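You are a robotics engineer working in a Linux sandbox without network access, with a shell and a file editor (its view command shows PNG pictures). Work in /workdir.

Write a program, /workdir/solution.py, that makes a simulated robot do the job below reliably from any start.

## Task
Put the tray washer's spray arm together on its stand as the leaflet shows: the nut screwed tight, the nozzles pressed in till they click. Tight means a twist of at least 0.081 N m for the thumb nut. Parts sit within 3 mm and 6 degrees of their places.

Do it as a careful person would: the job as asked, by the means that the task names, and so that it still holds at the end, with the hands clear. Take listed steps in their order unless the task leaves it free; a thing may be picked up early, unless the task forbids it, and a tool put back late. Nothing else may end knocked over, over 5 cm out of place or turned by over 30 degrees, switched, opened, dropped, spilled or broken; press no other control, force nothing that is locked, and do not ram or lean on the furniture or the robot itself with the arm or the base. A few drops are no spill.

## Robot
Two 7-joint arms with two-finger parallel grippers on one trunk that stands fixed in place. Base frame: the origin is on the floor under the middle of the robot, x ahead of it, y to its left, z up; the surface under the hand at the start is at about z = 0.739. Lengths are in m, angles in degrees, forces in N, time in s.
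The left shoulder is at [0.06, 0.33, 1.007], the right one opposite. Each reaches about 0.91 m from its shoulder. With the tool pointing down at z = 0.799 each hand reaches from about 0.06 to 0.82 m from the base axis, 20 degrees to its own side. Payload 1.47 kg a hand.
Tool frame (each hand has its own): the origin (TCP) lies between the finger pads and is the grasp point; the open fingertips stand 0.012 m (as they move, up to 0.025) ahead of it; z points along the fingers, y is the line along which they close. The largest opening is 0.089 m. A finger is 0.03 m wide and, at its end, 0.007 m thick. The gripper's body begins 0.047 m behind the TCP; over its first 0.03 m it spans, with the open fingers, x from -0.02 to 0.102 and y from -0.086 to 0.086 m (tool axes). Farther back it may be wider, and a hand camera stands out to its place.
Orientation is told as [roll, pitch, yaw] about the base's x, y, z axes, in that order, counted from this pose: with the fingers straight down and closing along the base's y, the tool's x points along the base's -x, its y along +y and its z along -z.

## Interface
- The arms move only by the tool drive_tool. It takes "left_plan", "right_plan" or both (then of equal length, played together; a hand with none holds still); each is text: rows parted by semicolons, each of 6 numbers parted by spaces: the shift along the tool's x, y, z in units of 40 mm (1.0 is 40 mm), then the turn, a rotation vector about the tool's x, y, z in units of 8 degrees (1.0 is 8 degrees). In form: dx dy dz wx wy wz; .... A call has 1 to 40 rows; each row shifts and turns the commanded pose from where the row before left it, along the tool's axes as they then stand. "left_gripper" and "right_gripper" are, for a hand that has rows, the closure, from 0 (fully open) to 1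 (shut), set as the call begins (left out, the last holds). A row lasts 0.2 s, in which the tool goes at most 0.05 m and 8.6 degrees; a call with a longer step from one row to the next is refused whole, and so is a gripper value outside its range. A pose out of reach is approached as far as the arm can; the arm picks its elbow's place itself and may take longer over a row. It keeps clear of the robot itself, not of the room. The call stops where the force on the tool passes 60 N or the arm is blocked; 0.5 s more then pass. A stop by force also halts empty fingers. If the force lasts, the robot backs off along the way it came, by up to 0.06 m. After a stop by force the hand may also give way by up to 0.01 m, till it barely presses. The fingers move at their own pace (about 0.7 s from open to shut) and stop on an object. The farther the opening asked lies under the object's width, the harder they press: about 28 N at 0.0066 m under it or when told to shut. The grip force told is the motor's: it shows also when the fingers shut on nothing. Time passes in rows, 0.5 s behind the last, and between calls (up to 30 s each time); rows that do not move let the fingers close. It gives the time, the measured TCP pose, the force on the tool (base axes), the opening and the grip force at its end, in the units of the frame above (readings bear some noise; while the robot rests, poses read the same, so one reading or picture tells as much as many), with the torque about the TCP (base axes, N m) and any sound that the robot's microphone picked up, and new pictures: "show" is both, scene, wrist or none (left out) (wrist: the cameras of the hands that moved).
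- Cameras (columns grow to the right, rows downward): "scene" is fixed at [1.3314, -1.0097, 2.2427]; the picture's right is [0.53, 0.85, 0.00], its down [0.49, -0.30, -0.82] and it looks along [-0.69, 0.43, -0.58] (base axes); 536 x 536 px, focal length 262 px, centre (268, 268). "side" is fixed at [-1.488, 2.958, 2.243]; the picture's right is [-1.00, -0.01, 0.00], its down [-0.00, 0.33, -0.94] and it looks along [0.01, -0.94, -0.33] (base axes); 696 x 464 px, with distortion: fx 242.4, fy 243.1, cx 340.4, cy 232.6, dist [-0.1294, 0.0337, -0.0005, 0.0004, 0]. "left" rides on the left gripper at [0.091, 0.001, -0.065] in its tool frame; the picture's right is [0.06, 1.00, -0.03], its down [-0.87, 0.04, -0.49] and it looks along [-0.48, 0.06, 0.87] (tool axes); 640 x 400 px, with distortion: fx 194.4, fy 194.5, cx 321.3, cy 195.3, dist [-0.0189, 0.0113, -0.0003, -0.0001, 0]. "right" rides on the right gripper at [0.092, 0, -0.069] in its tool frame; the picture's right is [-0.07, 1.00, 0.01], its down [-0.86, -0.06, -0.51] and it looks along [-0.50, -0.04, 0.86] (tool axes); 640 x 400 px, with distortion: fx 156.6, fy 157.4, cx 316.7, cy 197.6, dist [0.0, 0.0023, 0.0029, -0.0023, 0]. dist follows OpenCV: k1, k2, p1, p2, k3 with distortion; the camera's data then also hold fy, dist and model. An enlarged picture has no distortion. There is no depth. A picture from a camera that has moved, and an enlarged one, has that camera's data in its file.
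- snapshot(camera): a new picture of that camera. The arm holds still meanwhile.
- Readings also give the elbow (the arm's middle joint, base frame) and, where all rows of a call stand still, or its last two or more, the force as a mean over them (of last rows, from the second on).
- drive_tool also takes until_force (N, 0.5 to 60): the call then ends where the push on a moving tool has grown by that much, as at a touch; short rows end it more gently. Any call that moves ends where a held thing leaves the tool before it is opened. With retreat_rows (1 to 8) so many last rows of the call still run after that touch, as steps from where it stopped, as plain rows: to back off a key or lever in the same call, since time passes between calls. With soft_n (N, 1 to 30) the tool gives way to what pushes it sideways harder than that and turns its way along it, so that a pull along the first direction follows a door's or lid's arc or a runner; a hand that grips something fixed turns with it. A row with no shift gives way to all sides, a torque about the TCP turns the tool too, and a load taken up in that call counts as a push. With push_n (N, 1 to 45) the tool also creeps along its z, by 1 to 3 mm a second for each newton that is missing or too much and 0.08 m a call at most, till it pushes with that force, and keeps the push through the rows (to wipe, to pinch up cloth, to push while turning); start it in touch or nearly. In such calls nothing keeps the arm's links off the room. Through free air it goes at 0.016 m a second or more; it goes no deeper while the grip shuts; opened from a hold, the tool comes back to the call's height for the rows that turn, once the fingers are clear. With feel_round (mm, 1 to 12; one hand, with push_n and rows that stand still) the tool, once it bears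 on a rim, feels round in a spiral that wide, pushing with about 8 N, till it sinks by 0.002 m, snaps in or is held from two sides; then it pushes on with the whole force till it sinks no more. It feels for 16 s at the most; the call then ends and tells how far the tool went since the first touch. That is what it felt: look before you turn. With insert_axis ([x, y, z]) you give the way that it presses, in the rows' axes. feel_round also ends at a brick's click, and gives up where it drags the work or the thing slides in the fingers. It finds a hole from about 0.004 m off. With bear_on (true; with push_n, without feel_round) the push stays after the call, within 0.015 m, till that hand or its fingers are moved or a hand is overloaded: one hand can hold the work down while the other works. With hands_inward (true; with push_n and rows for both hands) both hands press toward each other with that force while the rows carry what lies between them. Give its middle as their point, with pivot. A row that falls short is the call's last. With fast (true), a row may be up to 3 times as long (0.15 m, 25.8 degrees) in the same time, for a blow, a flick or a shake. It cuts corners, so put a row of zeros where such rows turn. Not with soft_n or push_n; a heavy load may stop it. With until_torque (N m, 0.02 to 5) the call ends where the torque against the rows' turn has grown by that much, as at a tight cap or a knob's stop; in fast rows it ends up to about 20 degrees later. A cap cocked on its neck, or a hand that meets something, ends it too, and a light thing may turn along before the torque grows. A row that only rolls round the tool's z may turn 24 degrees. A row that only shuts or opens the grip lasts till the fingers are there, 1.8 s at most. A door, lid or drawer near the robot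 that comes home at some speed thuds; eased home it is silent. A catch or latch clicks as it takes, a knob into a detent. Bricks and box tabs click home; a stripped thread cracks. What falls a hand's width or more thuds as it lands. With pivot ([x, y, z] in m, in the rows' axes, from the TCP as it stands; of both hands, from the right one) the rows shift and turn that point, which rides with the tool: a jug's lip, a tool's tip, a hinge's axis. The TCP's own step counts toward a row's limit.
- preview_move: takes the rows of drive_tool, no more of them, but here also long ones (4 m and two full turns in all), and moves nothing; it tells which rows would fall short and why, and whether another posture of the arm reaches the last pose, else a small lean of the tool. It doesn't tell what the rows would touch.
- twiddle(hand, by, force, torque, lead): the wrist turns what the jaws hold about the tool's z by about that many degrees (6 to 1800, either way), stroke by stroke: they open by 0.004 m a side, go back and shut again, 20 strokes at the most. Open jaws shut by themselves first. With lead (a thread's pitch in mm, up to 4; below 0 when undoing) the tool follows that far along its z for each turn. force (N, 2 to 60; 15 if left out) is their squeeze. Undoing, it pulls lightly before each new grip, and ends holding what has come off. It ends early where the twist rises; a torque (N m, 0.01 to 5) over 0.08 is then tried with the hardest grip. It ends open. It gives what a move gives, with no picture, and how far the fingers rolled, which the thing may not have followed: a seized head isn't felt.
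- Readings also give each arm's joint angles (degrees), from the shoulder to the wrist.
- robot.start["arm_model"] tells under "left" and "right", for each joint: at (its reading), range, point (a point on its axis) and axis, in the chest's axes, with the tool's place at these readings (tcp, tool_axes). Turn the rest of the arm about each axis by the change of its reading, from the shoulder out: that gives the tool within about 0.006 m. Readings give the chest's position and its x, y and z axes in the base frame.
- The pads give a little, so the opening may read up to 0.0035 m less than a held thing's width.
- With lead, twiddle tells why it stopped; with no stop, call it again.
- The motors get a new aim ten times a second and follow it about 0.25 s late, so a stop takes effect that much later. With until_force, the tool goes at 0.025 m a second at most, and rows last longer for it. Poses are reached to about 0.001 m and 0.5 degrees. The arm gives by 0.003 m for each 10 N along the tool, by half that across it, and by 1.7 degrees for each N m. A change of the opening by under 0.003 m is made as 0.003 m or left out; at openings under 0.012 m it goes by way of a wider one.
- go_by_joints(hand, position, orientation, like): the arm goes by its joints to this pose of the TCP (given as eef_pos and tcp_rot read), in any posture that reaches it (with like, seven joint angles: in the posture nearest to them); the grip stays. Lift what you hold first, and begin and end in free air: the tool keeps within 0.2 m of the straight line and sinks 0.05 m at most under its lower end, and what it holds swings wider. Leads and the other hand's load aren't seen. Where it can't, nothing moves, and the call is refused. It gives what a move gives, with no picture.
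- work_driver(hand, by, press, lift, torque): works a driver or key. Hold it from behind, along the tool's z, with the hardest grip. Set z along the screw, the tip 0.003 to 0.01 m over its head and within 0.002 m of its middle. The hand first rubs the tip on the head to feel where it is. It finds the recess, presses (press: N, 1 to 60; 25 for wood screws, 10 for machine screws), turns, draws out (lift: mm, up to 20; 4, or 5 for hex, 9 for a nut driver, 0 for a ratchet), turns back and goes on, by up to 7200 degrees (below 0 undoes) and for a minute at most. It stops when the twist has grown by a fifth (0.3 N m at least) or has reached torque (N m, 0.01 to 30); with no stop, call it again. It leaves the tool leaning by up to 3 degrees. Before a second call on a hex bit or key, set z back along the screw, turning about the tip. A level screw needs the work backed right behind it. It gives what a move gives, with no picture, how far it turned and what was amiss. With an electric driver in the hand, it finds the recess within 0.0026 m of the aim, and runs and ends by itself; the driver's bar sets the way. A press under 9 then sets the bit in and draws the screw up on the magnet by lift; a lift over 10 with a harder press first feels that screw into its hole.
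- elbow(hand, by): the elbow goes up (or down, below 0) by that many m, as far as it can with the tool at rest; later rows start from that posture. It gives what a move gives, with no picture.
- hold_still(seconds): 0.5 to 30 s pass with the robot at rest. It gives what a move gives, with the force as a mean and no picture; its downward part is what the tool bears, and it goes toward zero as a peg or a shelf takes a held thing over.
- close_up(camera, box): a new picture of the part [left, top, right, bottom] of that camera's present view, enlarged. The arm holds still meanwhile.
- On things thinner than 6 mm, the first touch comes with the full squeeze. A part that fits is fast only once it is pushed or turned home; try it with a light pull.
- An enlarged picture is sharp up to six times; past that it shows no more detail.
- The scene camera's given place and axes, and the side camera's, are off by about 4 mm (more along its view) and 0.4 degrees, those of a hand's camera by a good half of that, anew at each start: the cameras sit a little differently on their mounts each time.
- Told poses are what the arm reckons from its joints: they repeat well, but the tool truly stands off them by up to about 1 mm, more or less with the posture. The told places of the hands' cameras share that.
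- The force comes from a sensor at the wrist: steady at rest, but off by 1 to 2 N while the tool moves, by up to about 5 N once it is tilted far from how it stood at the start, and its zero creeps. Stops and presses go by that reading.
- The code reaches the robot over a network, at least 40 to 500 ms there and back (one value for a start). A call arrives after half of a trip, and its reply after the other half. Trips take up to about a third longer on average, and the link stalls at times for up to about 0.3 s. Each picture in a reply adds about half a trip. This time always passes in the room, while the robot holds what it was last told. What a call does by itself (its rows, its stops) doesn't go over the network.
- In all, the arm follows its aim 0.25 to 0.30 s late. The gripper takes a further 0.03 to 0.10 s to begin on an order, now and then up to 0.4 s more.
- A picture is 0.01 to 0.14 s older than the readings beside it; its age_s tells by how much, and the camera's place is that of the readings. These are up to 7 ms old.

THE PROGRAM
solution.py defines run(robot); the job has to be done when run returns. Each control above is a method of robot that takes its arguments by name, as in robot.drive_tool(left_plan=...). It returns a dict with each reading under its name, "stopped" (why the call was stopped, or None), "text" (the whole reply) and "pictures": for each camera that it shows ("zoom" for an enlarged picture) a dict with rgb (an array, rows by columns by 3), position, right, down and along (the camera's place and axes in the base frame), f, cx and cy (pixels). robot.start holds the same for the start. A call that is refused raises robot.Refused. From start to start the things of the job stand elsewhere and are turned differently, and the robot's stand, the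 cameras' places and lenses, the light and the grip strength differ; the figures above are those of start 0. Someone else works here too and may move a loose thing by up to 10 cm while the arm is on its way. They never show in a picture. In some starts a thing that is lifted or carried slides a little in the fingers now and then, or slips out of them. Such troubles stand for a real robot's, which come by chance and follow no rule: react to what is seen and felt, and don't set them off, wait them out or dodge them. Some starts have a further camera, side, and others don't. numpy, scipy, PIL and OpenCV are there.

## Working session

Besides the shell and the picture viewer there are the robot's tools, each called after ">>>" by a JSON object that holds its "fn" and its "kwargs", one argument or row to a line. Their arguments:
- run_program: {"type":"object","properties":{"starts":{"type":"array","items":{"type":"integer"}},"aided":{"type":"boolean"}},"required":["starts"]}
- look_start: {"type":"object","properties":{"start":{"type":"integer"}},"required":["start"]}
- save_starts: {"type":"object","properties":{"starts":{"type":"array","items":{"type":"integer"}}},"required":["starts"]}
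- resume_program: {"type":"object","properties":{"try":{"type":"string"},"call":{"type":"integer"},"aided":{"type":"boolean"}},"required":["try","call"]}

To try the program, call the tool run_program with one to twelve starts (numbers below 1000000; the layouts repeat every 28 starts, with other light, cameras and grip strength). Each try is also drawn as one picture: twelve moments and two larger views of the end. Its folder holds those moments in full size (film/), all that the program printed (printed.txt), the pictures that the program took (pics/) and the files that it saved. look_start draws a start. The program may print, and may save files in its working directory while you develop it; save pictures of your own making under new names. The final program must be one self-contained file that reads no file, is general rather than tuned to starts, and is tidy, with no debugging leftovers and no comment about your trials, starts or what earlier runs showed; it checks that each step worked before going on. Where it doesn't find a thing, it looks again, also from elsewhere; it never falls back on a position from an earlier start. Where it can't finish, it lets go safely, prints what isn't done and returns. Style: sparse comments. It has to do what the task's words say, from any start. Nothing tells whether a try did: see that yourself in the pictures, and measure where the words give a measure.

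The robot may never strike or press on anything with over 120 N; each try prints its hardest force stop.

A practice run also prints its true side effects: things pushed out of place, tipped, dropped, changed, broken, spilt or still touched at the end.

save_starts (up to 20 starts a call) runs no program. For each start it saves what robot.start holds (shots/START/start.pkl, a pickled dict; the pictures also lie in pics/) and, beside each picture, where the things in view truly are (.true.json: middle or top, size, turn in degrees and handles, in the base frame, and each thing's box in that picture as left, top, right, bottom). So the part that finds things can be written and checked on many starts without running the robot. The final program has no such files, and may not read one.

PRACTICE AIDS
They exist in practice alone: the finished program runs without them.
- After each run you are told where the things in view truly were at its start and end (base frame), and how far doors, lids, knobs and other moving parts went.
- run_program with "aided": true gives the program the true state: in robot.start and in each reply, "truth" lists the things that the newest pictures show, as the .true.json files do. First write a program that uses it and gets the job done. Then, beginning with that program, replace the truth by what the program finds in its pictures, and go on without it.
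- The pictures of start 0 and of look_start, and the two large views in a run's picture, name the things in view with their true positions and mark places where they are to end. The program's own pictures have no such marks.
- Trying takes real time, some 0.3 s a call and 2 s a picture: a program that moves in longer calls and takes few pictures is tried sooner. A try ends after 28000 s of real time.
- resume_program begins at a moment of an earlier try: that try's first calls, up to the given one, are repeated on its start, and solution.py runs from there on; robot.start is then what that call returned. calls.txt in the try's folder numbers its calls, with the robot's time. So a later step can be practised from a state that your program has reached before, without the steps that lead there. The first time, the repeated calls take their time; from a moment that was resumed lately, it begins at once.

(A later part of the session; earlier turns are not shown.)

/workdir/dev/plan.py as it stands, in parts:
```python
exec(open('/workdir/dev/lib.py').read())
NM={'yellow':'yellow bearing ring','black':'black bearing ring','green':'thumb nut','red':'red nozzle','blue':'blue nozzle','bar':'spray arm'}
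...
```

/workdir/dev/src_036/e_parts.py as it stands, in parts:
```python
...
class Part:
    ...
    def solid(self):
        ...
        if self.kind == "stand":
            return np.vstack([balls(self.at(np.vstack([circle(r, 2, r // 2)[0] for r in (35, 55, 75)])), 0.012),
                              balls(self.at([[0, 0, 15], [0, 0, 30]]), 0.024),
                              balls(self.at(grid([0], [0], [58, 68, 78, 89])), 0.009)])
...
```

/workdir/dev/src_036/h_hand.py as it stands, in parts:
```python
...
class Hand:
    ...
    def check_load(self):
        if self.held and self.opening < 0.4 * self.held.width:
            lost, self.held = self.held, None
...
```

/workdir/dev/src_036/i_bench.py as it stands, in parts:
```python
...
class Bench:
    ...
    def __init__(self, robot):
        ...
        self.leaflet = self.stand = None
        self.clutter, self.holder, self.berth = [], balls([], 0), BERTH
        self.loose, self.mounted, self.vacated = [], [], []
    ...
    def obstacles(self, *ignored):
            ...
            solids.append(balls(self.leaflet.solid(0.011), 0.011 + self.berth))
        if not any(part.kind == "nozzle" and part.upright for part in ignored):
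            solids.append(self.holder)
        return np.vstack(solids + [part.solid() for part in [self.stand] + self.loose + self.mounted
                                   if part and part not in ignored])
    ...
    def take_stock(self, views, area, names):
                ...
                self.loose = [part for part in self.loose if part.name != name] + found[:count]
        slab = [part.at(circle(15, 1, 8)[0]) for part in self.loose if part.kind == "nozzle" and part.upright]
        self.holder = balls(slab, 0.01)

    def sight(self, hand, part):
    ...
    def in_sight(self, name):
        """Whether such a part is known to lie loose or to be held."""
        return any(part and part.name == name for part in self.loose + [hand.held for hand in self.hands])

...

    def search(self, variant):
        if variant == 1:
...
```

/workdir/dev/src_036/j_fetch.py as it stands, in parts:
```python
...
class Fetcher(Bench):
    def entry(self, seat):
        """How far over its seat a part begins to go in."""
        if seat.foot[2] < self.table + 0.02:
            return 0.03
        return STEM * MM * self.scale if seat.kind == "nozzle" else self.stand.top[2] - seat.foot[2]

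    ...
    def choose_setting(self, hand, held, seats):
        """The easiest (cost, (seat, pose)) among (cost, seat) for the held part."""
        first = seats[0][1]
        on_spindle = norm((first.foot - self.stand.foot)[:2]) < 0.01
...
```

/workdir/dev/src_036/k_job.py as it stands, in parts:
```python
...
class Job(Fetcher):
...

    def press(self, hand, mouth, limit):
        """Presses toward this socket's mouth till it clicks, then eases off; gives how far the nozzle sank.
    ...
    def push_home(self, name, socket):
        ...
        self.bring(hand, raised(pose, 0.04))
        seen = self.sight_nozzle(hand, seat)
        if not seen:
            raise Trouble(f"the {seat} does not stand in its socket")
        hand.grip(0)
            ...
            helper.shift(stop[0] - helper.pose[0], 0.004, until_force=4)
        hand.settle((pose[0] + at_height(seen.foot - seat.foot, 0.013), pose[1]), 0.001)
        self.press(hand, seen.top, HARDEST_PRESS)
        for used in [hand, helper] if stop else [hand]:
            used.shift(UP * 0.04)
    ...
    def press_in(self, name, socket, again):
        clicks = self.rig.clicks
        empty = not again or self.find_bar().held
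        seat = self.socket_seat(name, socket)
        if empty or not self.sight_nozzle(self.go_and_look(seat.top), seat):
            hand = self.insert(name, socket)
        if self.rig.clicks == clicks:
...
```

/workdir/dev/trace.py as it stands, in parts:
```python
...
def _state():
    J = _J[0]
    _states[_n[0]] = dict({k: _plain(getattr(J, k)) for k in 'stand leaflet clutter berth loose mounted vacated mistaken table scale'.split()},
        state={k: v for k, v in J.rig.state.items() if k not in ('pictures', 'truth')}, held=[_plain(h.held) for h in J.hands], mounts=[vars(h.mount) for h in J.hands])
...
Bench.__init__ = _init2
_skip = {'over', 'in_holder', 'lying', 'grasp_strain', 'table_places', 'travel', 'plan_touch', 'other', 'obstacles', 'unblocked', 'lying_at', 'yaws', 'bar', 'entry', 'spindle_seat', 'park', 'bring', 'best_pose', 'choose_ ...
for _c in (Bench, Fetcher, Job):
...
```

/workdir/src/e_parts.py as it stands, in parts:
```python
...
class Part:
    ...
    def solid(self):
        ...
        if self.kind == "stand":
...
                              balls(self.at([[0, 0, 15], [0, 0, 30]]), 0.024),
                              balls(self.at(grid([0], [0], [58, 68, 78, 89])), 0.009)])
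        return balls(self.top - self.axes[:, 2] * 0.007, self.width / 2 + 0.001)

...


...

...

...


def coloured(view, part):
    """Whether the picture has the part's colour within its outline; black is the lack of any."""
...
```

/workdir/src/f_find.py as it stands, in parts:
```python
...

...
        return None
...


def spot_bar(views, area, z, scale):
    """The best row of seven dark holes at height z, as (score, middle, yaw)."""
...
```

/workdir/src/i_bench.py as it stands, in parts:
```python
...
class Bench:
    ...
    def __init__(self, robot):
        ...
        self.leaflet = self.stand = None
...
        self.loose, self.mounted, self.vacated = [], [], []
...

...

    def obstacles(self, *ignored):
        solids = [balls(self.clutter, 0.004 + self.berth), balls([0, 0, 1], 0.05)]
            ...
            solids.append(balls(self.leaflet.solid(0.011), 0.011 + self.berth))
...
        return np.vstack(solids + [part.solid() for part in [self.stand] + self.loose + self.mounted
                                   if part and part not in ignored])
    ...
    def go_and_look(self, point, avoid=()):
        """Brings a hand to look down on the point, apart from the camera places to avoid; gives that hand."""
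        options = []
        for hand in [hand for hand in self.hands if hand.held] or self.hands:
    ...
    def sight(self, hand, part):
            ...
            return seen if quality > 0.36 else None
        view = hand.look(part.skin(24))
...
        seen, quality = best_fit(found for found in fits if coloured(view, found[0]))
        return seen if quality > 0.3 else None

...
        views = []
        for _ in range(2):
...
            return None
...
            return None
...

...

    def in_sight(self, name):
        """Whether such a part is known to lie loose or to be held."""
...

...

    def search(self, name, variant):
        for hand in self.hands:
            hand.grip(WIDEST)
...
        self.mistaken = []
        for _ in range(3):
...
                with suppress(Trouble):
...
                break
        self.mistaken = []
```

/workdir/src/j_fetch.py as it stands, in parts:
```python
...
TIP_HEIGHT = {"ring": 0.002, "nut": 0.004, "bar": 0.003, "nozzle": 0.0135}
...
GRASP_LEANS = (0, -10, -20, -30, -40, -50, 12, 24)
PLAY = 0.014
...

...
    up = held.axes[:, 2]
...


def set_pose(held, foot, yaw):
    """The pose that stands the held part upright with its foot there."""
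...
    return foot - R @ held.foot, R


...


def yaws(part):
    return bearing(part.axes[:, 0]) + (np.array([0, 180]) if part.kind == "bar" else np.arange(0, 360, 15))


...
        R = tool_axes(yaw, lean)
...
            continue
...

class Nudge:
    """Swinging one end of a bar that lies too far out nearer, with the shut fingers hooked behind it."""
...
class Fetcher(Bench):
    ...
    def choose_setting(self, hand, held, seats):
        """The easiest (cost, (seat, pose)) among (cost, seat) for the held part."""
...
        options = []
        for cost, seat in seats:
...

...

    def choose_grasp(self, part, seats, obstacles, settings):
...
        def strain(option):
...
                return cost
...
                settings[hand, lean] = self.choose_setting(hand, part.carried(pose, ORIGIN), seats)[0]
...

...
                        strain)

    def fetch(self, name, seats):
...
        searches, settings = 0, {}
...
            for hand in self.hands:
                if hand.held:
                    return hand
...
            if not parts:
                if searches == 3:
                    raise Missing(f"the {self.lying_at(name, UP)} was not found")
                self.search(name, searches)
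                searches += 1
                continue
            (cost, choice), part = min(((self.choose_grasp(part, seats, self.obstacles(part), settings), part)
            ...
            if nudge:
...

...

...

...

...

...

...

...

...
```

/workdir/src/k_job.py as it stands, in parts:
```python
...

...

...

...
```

View /workdir/pics/a.png

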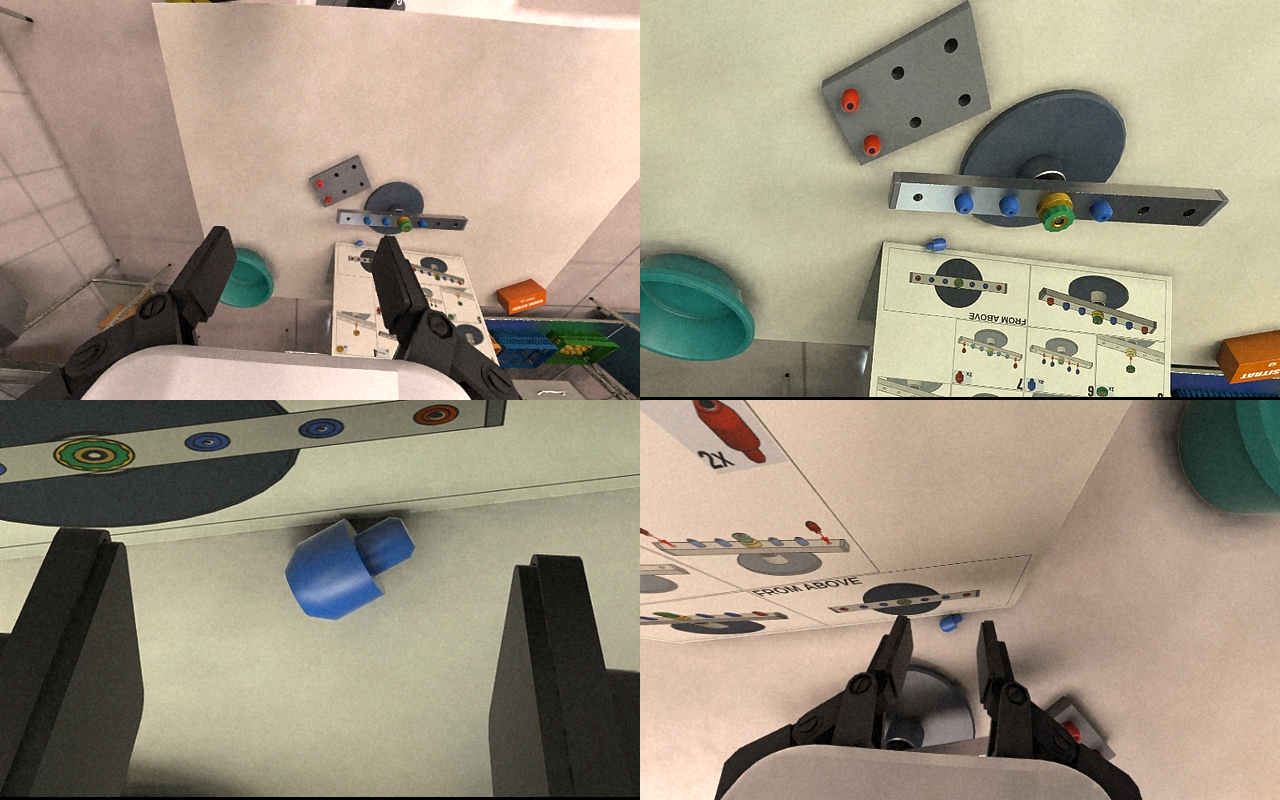

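```bash
cd /workdir
cp -r src /workdir/dev/src_036 && python3 - <<'E'
exec(open('dev/ed.py').read())
# ---- press
between('k','    def press(self, hand, mouth, limit):','    def plan_touch','''    def press(self, hand, hover, mouth, limit):
        """Presses from this pose toward a socket's mouth till it clicks, then eases off; gives how far the tool sank.

        The bar sags and spins freely and the arm bends under load, so each short step steers the tool back.
        Harder pushes are brief, since the arm will not stay bent that far, and circle so that the stem does not jam.
        """
        def push():
            return (hand.force - rest)[2]

        def step(down):
            p, sideways = hand.pose[0], (hand.force - rest) @ outward
            out = np.clip(0.25 * sideways, -1.5, 1.5) * MM if push() > 1.5 else (start - p) @ outward
            goal = p - UP * down + across * ((start - p) @ across) + outward * out
            hand.drive(hand.rows([(goal, R)]))
            return np.r_[goal - hand.pose[0], rot_vector(R @ hand.pose[1].T)]

        def sunk():
            return start[2] - hand.pose[0][2] - BAR_SAG * norm(lever)

        def resists():
            return self.rig.clicks == clicks and sunk() < 0.0145

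        (start, R), rest, clicks = hover, hand.force, self.rig.clicks
        lever = at_height(mouth - self.stand.foot, 0)
        outward, across, bend = unit(lever), np.cross(UP, unit(lever)), np.zeros(6)
        while resists() and push() < GRIPPED_PRESS and norm(bend[:3]) < 0.022:
            bend = bend * (push() > 1.5 or norm(bend[:3]) > 0.002) + step(0.003)
        give = bend / max(push(), 10)
        for force in range(GRIPPED_PRESS, limit + 1, 5):
            if resists() and sunk() > 0.005:
                hand.worry(give * np.clip(force - push(), 0, 0.045 / norm(give[:3])))
        depth = sunk()
        for _ in range(20):
            if push() > 4:
                step(-0.004)
        hand.shift(UP * (0.001 + 0.4 * BAR_SAG * norm(lever)))
        return depth

    def stands_in(self, seat):
        """Whether a nozzle stands in this socket; one that lies there otherwise is noted as loose."""
        seen = self.examine(seat.moved(UP * 0.004))
        standing = seen and seen.upright and norm((seen.foot - seat.foot)[:2]) < 0.005 \\
            and seen.foot[2] - seat.foot[2] < 0.0092
        if seen and not standing:
            self.loose = [seen] + [part for part in self.loose if norm(part.middle - seen.middle) > 0.03]
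        return standing

    def insert(self, name, socket):
        hand = self.fetch(name, [(0, self.socket_seat(name, socket))])
        seat, home = self.present(hand, [(0, self.socket_seat(name, socket))], self.aim_at_socket)
        clicks, gripped = self.rig.clicks, hand.held
        sunk = self.press(hand, raised(home, self.entry(seat) + 0.004), hand.holding().foot, GRIPPED_PRESS)
        if self.rig.clicks == clicks:
            self.check_grip(hand)
            slid = home[1][2] @ (hand.held.foot - gripped.foot)
            if sunk - max(0.0, slid - 0.002) < 0.0062 or angle_between(hand.holding().axes[:, 2], UP) > 14:
                raise Trouble(f"the {seat} missed its socket")
        self.let_go(hand, 0.05)
        return hand

''')
sub('k','''        seen = self.sight_nozzle(hand, seat)
        if not seen:
''','''        seen = self.sight(hand, seat.moved(UP * 0.004))
        if not seen or norm((seen.foot - seat.foot)[:2]) > 0.009:
''')
sub('k','''        hand.settle((pose[0] + at_height(seen.foot - seat.foot, 0.013), pose[1]), 0.001)
        self.press(hand, seen.top, HARDEST_PRESS)
''','''        hover = (pose[0] + at_height(seen.foot - seat.foot, 0.013), pose[1])
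        hand.settle(hover, 0.0015)
        self.press(hand, hover, seen.top, HARDEST_PRESS)
''')
sub('k','''        empty = not again or self.find_bar().held
        seat = self.socket_seat(name, socket)
        if empty or not self.sight_nozzle(self.go_and_look(seat.top), seat):
''','''        if not again or self.find_bar().held or not self.stands_in(self.socket_seat(name, socket)):
''')
# ---- parts
sub('e','''            return np.vstack([balls(self.at(np.vstack([circle(r, 2, r // 2)[0] for r in (35, 55, 75)])), 0.012),
''','''            return np.vstack([balls(self.at(np.vstack([circle(r, 0, r // 2)[0] for r in (32, 50, 68)])), 0.011),
                              balls(self.at(circle(80, 6, 64)[0]), 0.006),
''')
sub('e','''        return balls(self.top - self.axes[:, 2] * 0.007, self.width / 2 + 0.001)
''','''        return balls(self.top - self.axes[:, 2] * 0.007, self.width / 2 + 0.001)

    def span(self, pose):
        """Its size between the fingers of a tool at this pose."""
        return self.height if abs(pose[1][:, 1] @ self.axes[:, 2]) > 0.7 else self.width
''')
# ---- find
sub('f','''def spot_bar(''','''def triangulate(views, name, near):
    """Where the lines of sight to the blob of that colour near this point cross, or None."""
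    area = Area(near, 0.04, 0.001)
    blobs = [blob for rise in np.arange(-0.012, 0.021, 0.004) for blob in spot_parts(views, area, name, near[2] + rise)]
    if not blobs:
        return None
    _, place = max(blobs, key=lambda blob: blob[0])
    area, normal, moment = Area(place, 0.022, 0.001), np.eye(3) * 0.01, place * 0.01
    for view, (layer, weight) in zip(views, area.layers(views, place[2], lambda view: view.colours.like(name))):
        centre = np.average(area.points.reshape(-1, 3), 0, (layer * weight).ravel() + 1e-6) + UP * place[2]
        ray = unit(centre - view.origin)
        aside = np.eye(3) - np.outer(ray, ray)
        normal, moment = normal + aside, moment + aside @ centre
    return np.linalg.solve(normal, moment)


def spot_bar(''')
# ---- bench
sub('i','self.clutter, self.holder, self.berth = [], balls([], 0), BERTH','self.clutter, self.berth = [], BERTH')
sub('i','''        if not any(part.kind == "nozzle" and part.upright for part in ignored):
            solids.append(self.holder)
''','''        if not any(map(self.in_holder, ignored)):
            solids += [balls(part.at(circle(15, 1, 8)[0]), 0.01)
                       for part in filter(self.in_holder, self.loose + self.vacated)]
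''')
sub('i','''    def obstacles(self, *ignored):''','''    def in_holder(self, part):
        return part.kind == "nozzle" and part.upright and 0.003 < part.foot[2] - self.table < 0.01

    def obstacles(self, *ignored):''')
sub('i','''        slab = [part.at(circle(15, 1, 8)[0]) for part in self.loose if part.kind == "nozzle" and part.upright]
        self.holder = balls(slab, 0.01)
''','')
between('i','        view = hand.look(part.skin(24))','    def in_sight','''        view = hand.look(part.skin(24))
        body = part.top - part.axes[:, 2] * part.height / 3
        blobs = spot_parts([view], Area(body, 0.035, 0.001), part.name, body[2])
        fits = [fit_part([view], part.moved(place - body), level(0.007), [] if part.upright else [UP * 0.2],
                         above=STEM - 0.1 if part.kind == "nozzle" and part.upright else -1)
                for place in [body] + [place for _, place in blobs[:3]]]
        seen, quality = best_fit(found for found in fits if coloured(view, found[0]))
        return seen if quality > 0.3 else None

    def examine(self, guess):
        """The small part near this guess, however it lies and on whatever, as seen from two sides; or None."""
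        views = []
        for _ in range(2):
            hand = self.go_and_look(guess.middle + UP * 0.013, [view.origin for view in views])
            views.append(hand.look(guess.skin(26)).without(*[part.skin(1) for part in self.mounted[2:]]))
        middle = triangulate(views, guess.name, guess.middle)
        if middle is None:
            return None
        seen, quality = fit_attitude(views, Part(guess.name, middle - UP * guess.height / 2, self.scale))
        if quality < 0.3 or not any(coloured(view, seen) for view in views):
            return None
        gap = seen.skin()[:, 2].min() - self.table
        return seen.moved(-UP * gap * (gap < 0.003))

    def lying(self, name):
        return [part for part in self.loose if part.name == name]

''')
sub('i','''        return any(part and part.name == name for part in self.loose + [hand.held for hand in self.hands])''',
'''        return self.lying(name) or any(hand.held for hand in self.hands)''')
between('i','    def search(self, variant):',None,'''    def search(self, name, variant):
        for hand in self.hands:
            hand.grip(WIDEST)
        views = [self.unblocked(view, None, self.mounted) for view in self.survey(variant)]
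        self.mistaken = []
        for _ in range(3):
            self.take_stock(views, Area(), [name])
            for guess in self.lying(name) * (name != "bar"):
                self.loose.remove(guess)
                self.mistaken.append(guess)
                with suppress(Trouble):
                    self.loose += filter(None, [self.examine(guess)])
            if self.lying(name):
                break
        self.mistaken = []
''')
sub('e','''def coloured(view, part):''','''def fit_attitude(views, part):
    """A turned part matched to the pictures at any tilt; one that nearly stands or lies is set so."""
    def refit(guess, reach):
        return fit_part(views, guess, np.eye(3) * reach, guess.axes[:, :2].T * reach * 75)

    tilts = [(0, 0), (0, 180)] + [(yaw, 90) for yaw in range(0, 360, 30)] + [(yaw, 45) for yaw in range(0, 360, 45)]
    rough = sorted((refit(part.moved(rotation=turn(heading(yaw), tilt)), 0.004) for yaw, tilt in tilts),
                   key=lambda found: -found[1])
    seen, quality = best_fit(refit(guess, 0.002) for guess, _ in rough[:5])
    up = seen.axes[:, 2] * (np.sign(seen.axes[2, 2]) if part.kind == "ring" else 1)
    tilt = angle_between(up, UP)
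    tilt -= wrap(tilt, 90) * (abs(wrap(tilt, 90)) < 10)
    return part.moved(seen.middle - part.middle, turn(heading(bearing(up) + 90), tilt)), quality


def coloured(view, part):''')
# ---- fetch
sub('j','''GRASP_LEANS =''','''FLANK = {"ring": (1, 10), "nut": (5, 14), "nozzle": (11, 21)}
GRASP_LEANS =''')
between('j','def set_pose(held, foot, yaw):','class Nudge','''def upright_lean(held):
    up = held.axes[:, 2]
    return np.degrees(np.arctan2(-up[0], -up[2]))


def set_pose(held, foot, yaw):
    """The pose that stands the held part upright with its foot there."""
    R = tool_axes(yaw, upright_lean(held))
    return foot - R @ held.foot, R


def rest_pose(held, place, yaw):
    """The pose that rests the held part at this place: upright if the hand can lean that far, else lying."""
    leans = wrap(upright_lean(held) + np.array([0, 90, -90, 180])) * (held.span(ORIGIN) == held.width)
    R = tool_axes(yaw, next(lean for lean in leans if -66 < lean < 37))
    lowest = min((held.skin() @ R[2]).min(), R[2, 2] * tip_length(held.width) - 0.015 * abs(R[2, 0]))
    return place - at_height(R @ held.middle, lowest), R


def yaws(part):
    return bearing(part.axes[:, 0]) + (np.array([0, 180]) if part.kind == "bar" else np.arange(0, 360, 15))


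def fallen_grasps(part):
    """(Cost, pose) pairs for a part that does not stand; those that cannot stand it up at once cost more."""
    floor, up = part.skin()[:, 2].min(), part.axes[:, 2]
    flank = part.at(grid([0], [0], np.linspace(*FLANK[part.kind], 5)))
    for yaw, lean in itertools.product(bearing(up) + np.arange(0, 360, 30), (0, -20, -40, -60, 25)):
        R = tool_axes(yaw, lean)
        if 0.1 < abs(R[:, 1] @ up) < 0.97:
            continue
        for ahead, lift in itertools.product(np.arange(-0.0125, 0.013, 0.003), (0.002, 0.007, 0.012)):
            tips = at_height(part.middle + heading(yaw) * ahead, floor + lift + 0.015 * abs(R[2, 0]))
            x, _, z = ((flank - tips) @ R).T
            cover = np.minimum(0.015 - np.abs(x), -z).max()
            if cover > 0.003:
                pose = (tips - R[:, 2] * tip_length(part.width), R)
                held = part.carried(pose, ORIGIN)
                rested = held.carried(ORIGIN, rest_pose(held, ORIGIN[0], 0))
                fall = rested.skin()[:, 2].min()
                yield 3 * ramp(cover, 0.008, 0.003) + 6 * (1 - rested.axes[2, 2]) + 2 * fall / MM, pose


''')
sub('j','''        if seat.foot[2] < self.table + 0.02:
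            return 0.03
''','')
between('j','        first = seats[0][1]','        options = []','''        nozzle = held.kind == "nozzle"
        obstacles = self.obstacles(*[part for part in [self.stand] + self.mounted if not nozzle or part.kind == "bar"])
''')
between('j','    def choose_grasp(','    def really_there','''    def grasp_strain(self, hand, part, pose, obstacles):
        return self.misgiving(hand, pose) + hand.strain([pose, raised(pose, HOVER)], obstacles, self.table,
                                                        part.span(pose) + PLAY)

    def choose_grasp(self, part, seats, obstacles, settings):
        """The easiest (cost, (hand, pose)) that also lets the hand set a standing part on one of its seats."""
        def strain(option):
            hand, pose = option
            cost, lean = self.grasp_strain(hand, part, pose, obstacles), round(pose[1][2, 0], 2)
            if cost == np.inf or not part.upright:
                return cost
            if (hand, lean) not in settings:
                settings[hand, lean] = self.choose_setting(hand, part.carried(pose, ORIGIN), seats)[0]
            return cost + settings[hand, lean]

        grasps = [(abs(lean) / 7, grasp_pose(part, yaw, lean)) for yaw in yaws(part) for lean in GRASP_LEANS] \\
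            if part.upright else fallen_grasps(part)
        return cheapest([(cost + hand.effort(pose) / 2, (hand, pose)) for cost, pose in grasps for hand in self.hands],
                        strain)

    def fetch(self, name, seats):
        """Finds a loose part, stands it up if need be, takes it and lifts it; gives the hand that holds it."""
        searches, settings = 0, {}
        for _ in range(24):
            for hand in self.hands:
                if hand.held:
                    return hand
            parts = [part for part in self.lying(name) if part.foot[2] > self.table + 0.04] or self.lying(name)
            if not parts:
                if searches == 3:
                    raise Missing(f"the {self.lying_at(name, UP)} was not found")
                self.search(name, searches)
                searches += 1
                continue
            (cost, choice), part = min(((self.choose_grasp(part, seats, self.obstacles(part), settings), part)
                                        for part in parts), key=lambda pair: pair[0][0])
            nudge = part.kind == "bar" and self.plan_nudge(part, seats, cost, settings)
            if nudge:
                self.draw_in(nudge)
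            elif choice:
                self.take(part, *choice)
            elif self.really_there(part):
                if self.berth < 0.001:
                    raise Trouble(f"no hand can take the {part}")
                self.berth, settings = self.berth - BERTH / 3, {}
        raise Trouble(f"the {self.lying_at(name, UP)} could not be picked up")

''')
between('j','    def take(self','    def plan_nudge','''    def take(self, part, hand, pose):
        hand.grip(part.span(pose) + PLAY)
        self.bring(hand, raised(pose, HOVER))
        seen = self.confirm(hand, part)
        if seen:
            turned = seen.axes @ part.axes.T
            self.close_on(hand, seen, (seen.middle + turned @ (pose[0] - part.middle), turned @ pose[1]))
            if not seen.upright:
                self.check_grip(hand)
                self.put_down(hand)

    def close_on(self, hand, part, pose):
        hand.settle(raised(pose, 0.03), 0.001)
        if hand.shift(pose[0] - hand.pose[0], 0.004, until_force=6)["stopped"]:
            hand.shift(UP * 0.002)
        if hand.pose[0][2] < pose[0][2] + 0.005:
            hand.grip(0)
        if not -0.008 < hand.opening - part.span(pose) < 0.002:
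            hand.grip(part.span(pose) + PLAY)
            hand.shift(UP * HOVER)
            if self.failed:
                self.loose.remove(part)
            raise Trouble(f"the fingers missed the {part}")
        p, R = hand.pose
        self.loose.remove(part)
        self.vacated.append(part)
        hand.hold(part.moved(R[:, 1] * ((p - part.middle) @ R[:, 1]),
                             turn(UP, wrap(tool_yaw((p, R)) - bearing(part.axes[:, 0]), 180) * part.upright)))
        hand.shift(UP * HOVER, 0.008)

    def check_grip(self, hand):
        """Measures how the part sits in the fingers, where it may have slid."""
        p, R = hand.pose
        part, pads = hand.holding(), p + R[:, 2] * 0.017
        near = part.at(grid([-60, 110], [-25, 25], [20]) * [np.sign(part.axes[:, 0] @ R[:, 0]), 1, 1])
        view = hand.look(near if part.kind == "bar" else part.skin(9))
        fits = [fit_part([view], part, [R[:, 0] * reach, R[:, 1] * 0.001, R[:, 2] * reach], turns, about=pads)
                for reach, turns in ((0.003, []), (0.008, [R[:, 1] * 0.25]))]
        seen, quality = fits[fits[1][1] > fits[0][1] + 0.04]
        if quality > 0.25:
            hand.hold(seen)

''')
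between('k','    def check_grip(self, hand):','    def centred','')
between('j','    def put_down(self, hand):',None,'''    def table_places(self):
        """Points that are surely on the table, since they lie between things that stand or stood on it."""
        known = [self.stand.foot, *self.leaflet.at([[0, 1], [1, 1]])]
        for part in self.vacated + self.loose:
            known += list(part.at(grid([-150, 150] if part.kind == "bar" else [0], [0], [0])))
        middles = [at_height(a + b, 0) / 2 for a, b in itertools.combinations_with_replacement(known, 2)]
        return np.unique(np.round(np.array(middles) / 0.06), axis=0) * 0.06 + UP * self.table

    def put_down(self, hand):
        """Rests the held part on the table where it is easy to take again."""
        def strain(pose):
            cost = hand.strain([pose, raised(pose, HOVER)], obstacles, self.table, hand.opening + PLAY, hand.held)
            rested = hand.held.carried(ORIGIN, pose)
            if cost == np.inf or abs(rested.axes[2, 2]) > 0.5:
                return cost
            retake = corner_pose(at_height(rested.middle, self.table + 0.002), bearing(rested.axes[:, 2]), -60)
            return cost + min(12, *[self.grasp_strain(other, rested, retake, obstacles) for other in self.hands])

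        obstacles = self.obstacles()
        poses = [rest_pose(hand.held, place, yaw) for place in self.table_places() for yaw in range(0, 360, 30)]
        _, pose = cheapest([(hand.effort(pose) + 3 * ramp(norm(pose[0] - hand.arm.shoulder), 0.65, 0.85), pose)
                            for pose in poses], strain)
        if pose is None:
            raise Trouble(f"there is no place to put the {hand.held} down")
        self.bring(hand, raised(pose, HOVER))
        hand.settle(raised(pose, 0.008), 0.002)
        hand.shift(-UP * 0.016, 0.001, until_force=3)
        rested = hand.holding()
        self.loose.append(rested.moved(UP * (self.table - rested.skin()[:, 2].min())))
        self.let_go(hand, HOVER)
''')
sub('dev/trace.py',"clutter holder loose","clutter berth loose")
sub('dev/trace.py',"_skip = {'over',","_skip = {'over', 'in_holder', 'lying', 'grasp_strain', 'table_places',")
E
cat src/g_leaflet.py | head -45; cat src/b_kin.py | sed -n 1,60p; ./build.sh dev/trace.py
```

```text
# ---------------------------------------------------------------- the leaflet

class Leaflet:
    """A sheet leaning back on its prop. Places on it are (across, down), each from 0 to 1."""

    DISCS = [(0.14, 0.308, 0.096, 0.072), (0.262, 0.88, 0.106, 0.076), (0.742, 0.845, 0.08, 0.111)]
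    TELLING = [(0.36, 0.11), (0.97, 0.11), (0.36, 0.27), (0.88, 0.27), (0.6, 0.42), (0.08, 0.76), (0.5, 0.87), (0.9, 0.87)]
    INK = {0.31: (0.08, 0.2), 0.78: (0.742,), 0.91: (0.2, 0.32, 0.742)}
    PAPER = {0.31: (0.265, 0.52, 0.71), 0.55: (0.8, 0.92), 0.78: (0.47, 0.6, 0.9), 0.91: (0.08, 0.44, 0.6, 0.9)}

    def __init__(self, x, y, facing, width, table):
        self.pose, self.table = (x, y, facing, width), table
        self.foot, self.front = np.array([x, y, table]), heading(facing)
        self.across = heading(facing + 90) * width
        self.up = (UP * 0.866 - self.front * 0.5) * 0.722 * width
        self.normal = unit(np.cross(self.across, self.up))
        self.corners = self.at([[0, 0], [1, 0], [1, 1], [0, 1]])
        self.heel = self.at([[0, 1], [1, 1]]) - self.front * 0.46 * width

    def at(self, places):
        places = np.asarray(places, float)
        return self.foot + (places[..., :1] - 0.5) * self.across + (1 - places[..., 1:]) * self.up

    def solid(self, depth):
        """Points that lie this deep under the faces of the sheet and its prop."""
        edge = depth / norm(self.across)
        sheet = self.at(grid(np.linspace(edge, 1 - edge, 29), np.linspace(0, 1, 21)))
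        back = sheet + np.outer((sheet[:, 2] - self.table) / self.up[2] - 1, self.corners[3] - self.heel[0])
        sheet, back, ends = sheet - self.normal * depth, back - UP * depth, np.r_[:21, -21:0]
        return np.vstack([sheet, back[::2]] + [sheet[ends] + (back - sheet)[ends] * t for t in np.arange(1, 8) / 8])

    def outline(self):
        edges = [lines(list(zip(self.corners, np.roll(self.corners, 1, 0))), 12)]
        ring, along = (a[:, :2] for a in circle(1, 0, 32))
        for u, v, *radii in self.DISCS:
            points = self.at((u, v) + ring * radii)
            edges.append((points, unit(self.at((u, v) + (ring + along) * radii) - points)))
        return tuple(np.vstack(a) for a in zip(*edges)) + (True,)

    def fitted(self, views, reach):
        views = [view for view in views if self.faces(view) > 0.2] or views
        pose, quality = fit(views, lambda x, view: Leaflet(*x, self.table).outline(), self.pose,
                            [reach, reach, 250 * reach, 1.5 * reach], (1, 0.6, 0.3, 0.15))
# ---------------------------------------------------------------- arm model

STRETCHED = np.radians(30)
STRAIGHT_WRIST = np.radians(8)
ELBOW_OFFSET = 0.40


class Kinematics:
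    def __init__(self, model, chest):
        self.zero = np.radians(model["at"])
        self.limits = np.radians(model["range"])
        self.points = np.array(model["point"] + [model["tcp"]]) + chest
        self.axes = unit(model["axis"])
        self.tool = Rotation.from_matrix(np.array(model["tool_axes"]).T).as_matrix()
        self.shoulder = self.points[0]
        self.sense = np.sign(self.axes[0][2])

    def forward(self, q):
        """A point on each joint's axis and the TCP, the joints' axes, and the tool's axes."""
        points, axes, R = [self.points[0]], [], np.eye(3)
        for i in range(7):
            axes.append(R @ self.axes[i])
            R = R @ rot(self.axes[i] * (q[i] - self.zero[i]))
            points.append(points[-1] + R @ (self.points[i + 1] - self.points[i]))
        return np.array(points), np.array(axes), R @ self.tool

    def pose(self, q):
        points, _, R = self.forward(q)
        return points[7], R

    def solve(self, q, pose):
        """The posture near q, with the same twist of the upper arm, that reaches the pose; or None."""
        q, joints = np.array(q, float), [0, 1, 3, 4, 5, 6]
        for _ in range(15):
            points, axes, R = self.forward(q)
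            error = np.r_[pose[0] - points[7], cv2.Rodrigues(pose[1] @ R.T)[0].ravel()]
            if norm(error) < 3e-4:
                inside = np.minimum(q - self.limits[:, 0], self.limits[:, 1] - q).min() > np.radians(3)
                return q if inside and q[3] > STRETCHED and q[5] > STRAIGHT_WRIST else None
            J = np.hstack([np.cross(axes, points[7] - points[:7]), axes]).T[:, joints]
            change = J.T @ np.linalg.solve(J @ J.T + 1e-5 * np.eye(6), error)
            q[joints] += change * min(1.0, 0.5 / np.abs(change).max())
        return None

    def elbow_up(self, pose):
        """The posture with the elbow straight above the line from shoulder to wrist, or None."""
        p, R = pose
        out = p - 0.247 * R[:, 2] - self.shoulder
        if norm(out) > 0.73:
            return None
        way = heading(bearing(out))
        lean = np.arctan2(R[:, 2] @ way, -R[2, 2])
        wrist = out - 0.076 * (way * np.cos(lean) + UP * np.sin(lean))
        d = np.clip(norm(wrist), 0.15, 0.64)
        upper, fore = 0.2977, 0.3512
        q2 = np.arctan2(wrist @ way, wrist[2]) - np.arccos((d * d + upper ** 2 - fore ** 2) / (2 * d * upper)) - 0.177
        q4 = np.pi - np.arccos((upper ** 2 + fore ** 2 - d * d) / (2 * upper * fore)) + ELBOW_OFFSET
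        q7 = np.radians(wrap(self.sense * (bearing(out) - tool_yaw(pose)) - 180))
        seed = [self.sense * np.radians(bearing(out)), q2, 0, q4, 0, np.pi - q2 - q4 - lean, q7]
        return self.solve(seed, pose)
2065 solution.py
```

```bash
cd /workdir && python3 - <<'E'
exec(open('dev/ed.py').read())
sub('j','R[2, 2] * tip_length(held.width) - 0.015 * abs(R[2, 0]))','R[2, 2] * tip_length(held.width) - 0.015 * abs(R[2, 0]) - 0.0015)')
E
cat > dev/drop.py <<'E'


# dev: injected drops
_rng = np.random.default_rng(int(_time.time() * 1e3) % 2 ** 31); _dropped = []
_close = Fetcher.close_on
def _dropping(self, hand, part, pose):
    _close(self, hand, part, pose)
    if part.upright and len(_dropped) < 4 and _rng.random() < {'nozzle': .35, 'bar': .1}.get(part.kind, .2) and len(self.mounted) not in _dropped:
        _dropped.append(len(self.mounted)); p, R = hand.pose
        hand.drive(hand.rows(between((p, R), (p + at_height(_rng.normal(0, .006, 3), 0), turn(heading(_rng.uniform(0, 360)), 8) @ R), .02, 8)))
        held = hand.held; hand.grip(hand.opening + .006); hand.grip(0); hand.held = held; hand.check_load()
Fetcher.close_on = _dropping
E
cat > dev/t.py <<'E'
exec(open('dev/lib.py').read())
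S=shots('033_start27'); J=rebuild('033_start27')
vs=[shot(S[n]) for n in (403,407)]
t=time.time(); m=triangulate(vs,'blue',np.array([.795,-.104,.767])); print(m,time.time()-t)
p,q=fit_attitude(vs,Part('blue',m-UP*.013,J.scale)); print(p.middle,p.axes[:,2],q,time.time()-t,S[407]['truth']['blue nozzle'])
mont([draw(v,p) for v in vs],2)
J.loose=[p]
for b in (.015,.01,.005,0):
    J.berth=b; t=time.time(); c,ch=J.choose_grasp(p,None,J.obstacles(p),{})
    print(b,c,ch and (ch[0].name,ch[1][0],tool_yaw(ch[1]),ch[1][1][:,2],p.span(ch[1])),time.time()-t)
print(len(list(fallen_grasps(p))),sorted((round(c,1),round(tool_yaw(g)),round(g[1][2,0],2)) for c,g in fallen_grasps(p))[:12])
E
python3 dev/t.py
```

```text
[ 0.8045 -0.1002  0.7537] 0.09531235694885254
[ 0.8054 -0.1022  0.7533] [-0.2125  0.9772  0.    ] 0.48377642035484314 1.5850543975830078 [{'name': 'blue nozzle', 'centre': [0.682, -0.053, 0.824], 'size': [0.018, 0.018, 0.027], 'yaw': 136.0, 'tilt': 0, 'foot_top_z': [0.81, 0.837]}, {'name': 'blue nozzle', 'centre': [0.806, -0.101, 0.757], 'size': [0.018, 0.018, 0.027], 'yaw': 12.0, 'tilt': 90, 'foot_top_z': [0.746, 0.767]}, {'name': 'blue nozzle', 'centre': [0.691, 0.043, 0.824], 'size': [0.018, 0.018, 0.027], 'yaw': 19.0, 'tilt': 0, 'foot_top_z': [0.81, 0.838]}, {'name': 'blue nozzle', 'centre': [0.678, -0.101, 0.824], 'size': [0.018, 0.018, 0.027], 'yaw': 43.0, 'tilt': 1, 'foot_top_z': [0.81, 0.837]}]
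0.015 inf None 0.05971693992614746
0.01 inf None 0.0582733154296875
0.005 inf None 0.05691790580749512
0 inf None 0.057187557220458984
88 [(np.float64(2.1), 102, np.float64(0.87)), (np.float64(2.9), 102, np.float64(0.87)), (np.float64(6.6), -168, np.float64(0.0)), (np.float64(6.6), -168, np.float64(0.0)), (np.float64(6.6), -168, np.float64(0.0)), (np.float64(6.6), -168, np.float64(0.0)), (np.float64(6.6), -168, np.float64(0.0)), (np.float64(6.6), -78, np.float64(0.0)), (np.float64(6.6), -78, np.float64(0.0)), (np.float64(6.6), -78, np.float64(0.0)), (np.float64(6.6), -78, np.float64(0.0)), (np.float64(6.6), -78, np.float64(0.0))]
```

```bash
cd /workdir && cat >> dev/t.py <<'E'
print(J.table,J.leaflet.pose,(p.middle-J.leaflet.foot)@J.leaflet.front)
J.leaflet,_=Leaflet(*J.leaflet.pose,J.table).fitted(J.views,.008);print(J.leaflet.pose,(p.middle-J.leaflet.foot)@J.leaflet.front)
p=p.moved(UP*(J.table+.009-p.middle[2]))
h=J.hands[1]; o=J.obstacles(*J.loose); best={}
for c,g in fallen_grasps(p):
    q=h.arm.elbow_up(g); k=(round(tool_yaw(g)),round(g[1][2,0],2))
    best[k]=max(best.get(k,-99),-99 if q is None else round(1e3*h.clearance(q,g,o,J.table,p.span(g)+PLAY,None),1))
print({(a,float(b)):v for (a,b),v in best.items()})
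E
python3 dev/t.py | tail -3
```

```text
0.747188107041479 (np.float64(0.8410181599704407), np.float64(0.04420290461298201), np.float64(169.61982091177072), np.float64(0.44686257232483473)) 0.008672390076308841
(np.float64(0.840978958965395), np.float64(0.044208370682598516), np.float64(169.62051201206322), np.float64(0.44689298664216026)) 0.008634660014451576
{(102, 0.0): -99, (102, 0.34): -99, (102, 0.64): -99, (102, 0.87): -99, (102, -0.42): -99, (-168, 0.0): -99, (-168, 0.34): -9.5, (-168, 0.64): -99, (-168, 0.87): -99, (-168, -0.42): -99, (-78, 0.0): -99, (-78, 0.34): -99, (-78, 0.64): -99, (-78, 0.87): -99, (-78, -0.42): -99, (12, 0.0): -99, (12, 0.34): -99, (12, 0.64): -99, (12, 0.87): -99, (12, -0.42): -6.1}
```

```bash
cd /workdir && python3 - <<'E'
exec(open('dev/lib.py').read())
class R: start=pickle.load(open('/workdir/shots/0/start.pkl','rb'))
J=Job(R); h=J.hands[0]; o=J.obstacles(); print(np.degrees(h.arm.limits).round().tolist())
for lean in (-60,-52,30,36):
  print(lean)
  for r in (.35,.45,.55,.65,.75):
    row=[h.strain([raised(corner_pose(at_height(h.arm.shoulder+heading(-20)*r,.741),y-20,lean),b) for b in (0,HOVER)],o,.739,.032) for y in range(0,360,15)]
    print(r,''.join('.' if c==np.inf else str(min(9,int(c))) for c in row))
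E
```

```text
[[-175.0, 175.0], [-116.0, 118.0], [-175.0, 175.0], [-3.0, 181.0], [-175.0, 175.0], [-95.0, 178.0], [-175.0, 175.0]]
-60
0.35 ..4333456.......6543334.
0.45 .53222345.......54322235
0.55 ....21234.......43212...
0.65 ......223.......322.....
0.75 ........3.......3.......
-52
0.35 ..3322345.......5432233.
0.45 .33211234.......43211233
0.55 ....00113.......31100...
0.65 ......112.......211.....
0.75 ........22.....22.......
30
0.35 ....32100000000000123...
0.45 ...4211000000000001124..
0.55 ..631100000000000001136.
0.65 .5311000.........0001135
0.75 .3000...............0003
36
0.35 ....54333333333333345...
0.45 ....54333333333333345...
0.55 ...6443333333333333446..
0.65 ..744333.........333447.
0.75 .7533...............3357
```

```bash
cd /workdir && python3 - <<'E'
exec(open('dev/ed.py').read())
sub('e','return self.height if abs(pose[1][:, 1] @ self.axes[:, 2]) > 0.7 else self.width','return float(np.ptp(self.skin() @ pose[1][:, 1])) if not self.upright else self.width')
sub('h','self.opening < 0.4 * self.held.width','self.opening < 0.4 * self.holding().span(self.pose)')
between('j','def rest_pose(','def yaws','''def rest_pose(held, place, yaw, lean):
    """The pose that rests the held part at this place: as upright as the hand can set it, else at this lean."""
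    if abs(held.axes[1, 2]) < 0.15:
        lean = next(angle for angle in wrap(upright_lean(held) + np.array([0, 90, -90, 180])) if -66 < angle < 37)
    R = tool_axes(yaw, lean)
    lowest = min((held.skin() @ R[2]).min(), R[2, 2] * tip_length(held.width) - 0.015 * abs(R[2, 0]) - 0.0015)
    return place - at_height(R @ held.middle, lowest), R


''')
between('j','def fallen_grasps(','class Nudge','''def fallen_grasps(part):
    """(Cost, pose) pairs for a part that does not stand; those that cannot stand it up at once cost more."""
    floor, up = part.skin()[:, 2].min(), part.axes[:, 2]
    flank = part.at(grid([0], [0], np.linspace(*FLANK[part.kind], 5)))
    for yaw, lean, ahead, lift in grid(bearing(up) + np.arange(0, 360, 15), (0, -10, -20, -30, -40, -56, -62, 24),
                                       np.arange(-0.0125, 0.015, 0.003), (0.002, 0.007, 0.012)):
        R = tool_axes(yaw, lean)
        tips = at_height(part.middle + heading(yaw) * ahead, floor + lift + 0.015 * abs(R[2, 0]))
        endways = abs(R[:, 1] @ up)
        x, _, z = (((flank if endways < 0.1 else part.middle) - tips) @ R).T
        cover = np.minimum(0.015 - np.abs(x), -z).max()
        if cover > 0.003:
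            pose = (tips - R[:, 2] * tip_length(part.width), R)
            held = part.carried(pose, ORIGIN)
            rested = held.carried(ORIGIN, rest_pose(held, ORIGIN[0], 0, lean))
            yield (3 * ramp(cover, 0.008, 0.003) + 3 * (0.1 < endways < 0.99) + 9 * (1 - rested.axes[2, 2])
                   + 3 * rested.skin()[:, 2].min() / MM), pose


''')
sub('j','''        poses = [rest_pose(hand.held, place, yaw) for place in self.table_places() for yaw in range(0, 360, 30)]
''','''        poses = [rest_pose(hand.held, place, yaw, -np.degrees(np.arcsin(hand.pose[1][2, 0])))
                 for place in self.table_places() for yaw in range(0, 360, 30)]
''')
sub('j','''        rested = hand.holding()
        self.loose.append(rested.moved(UP * (self.table - rested.skin()[:, 2].min())))
        self.let_go(hand, HOVER)
''','''        rested = hand.held.carried(ORIGIN, pose)
        self.let_go(hand, HOVER)
        self.loose += filter(None, [rested if rested.kind == "bar" else self.examine(rested)])
''')
E
python3 dev/t.py | sed -n 3,6p
```

```text
0.015 inf None 0.9433395862579346
0.01 inf None 0.9562735557556152
0.005 inf None 0.9342381954193115
0 22.3875598053908 ('left', array([ 0.7928, -0.1016,  0.7712]), 177.2676974558417, array([ 0.8819, -0.0421, -0.4695]), 0.027358050428889814) 0.9221312999725342
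```

```bash
cd /workdir && ./build.sh dev/trace.py && python3 -m pyflakes solution.py 2>/dev/null | head
```

```text
2066 solution.py
```

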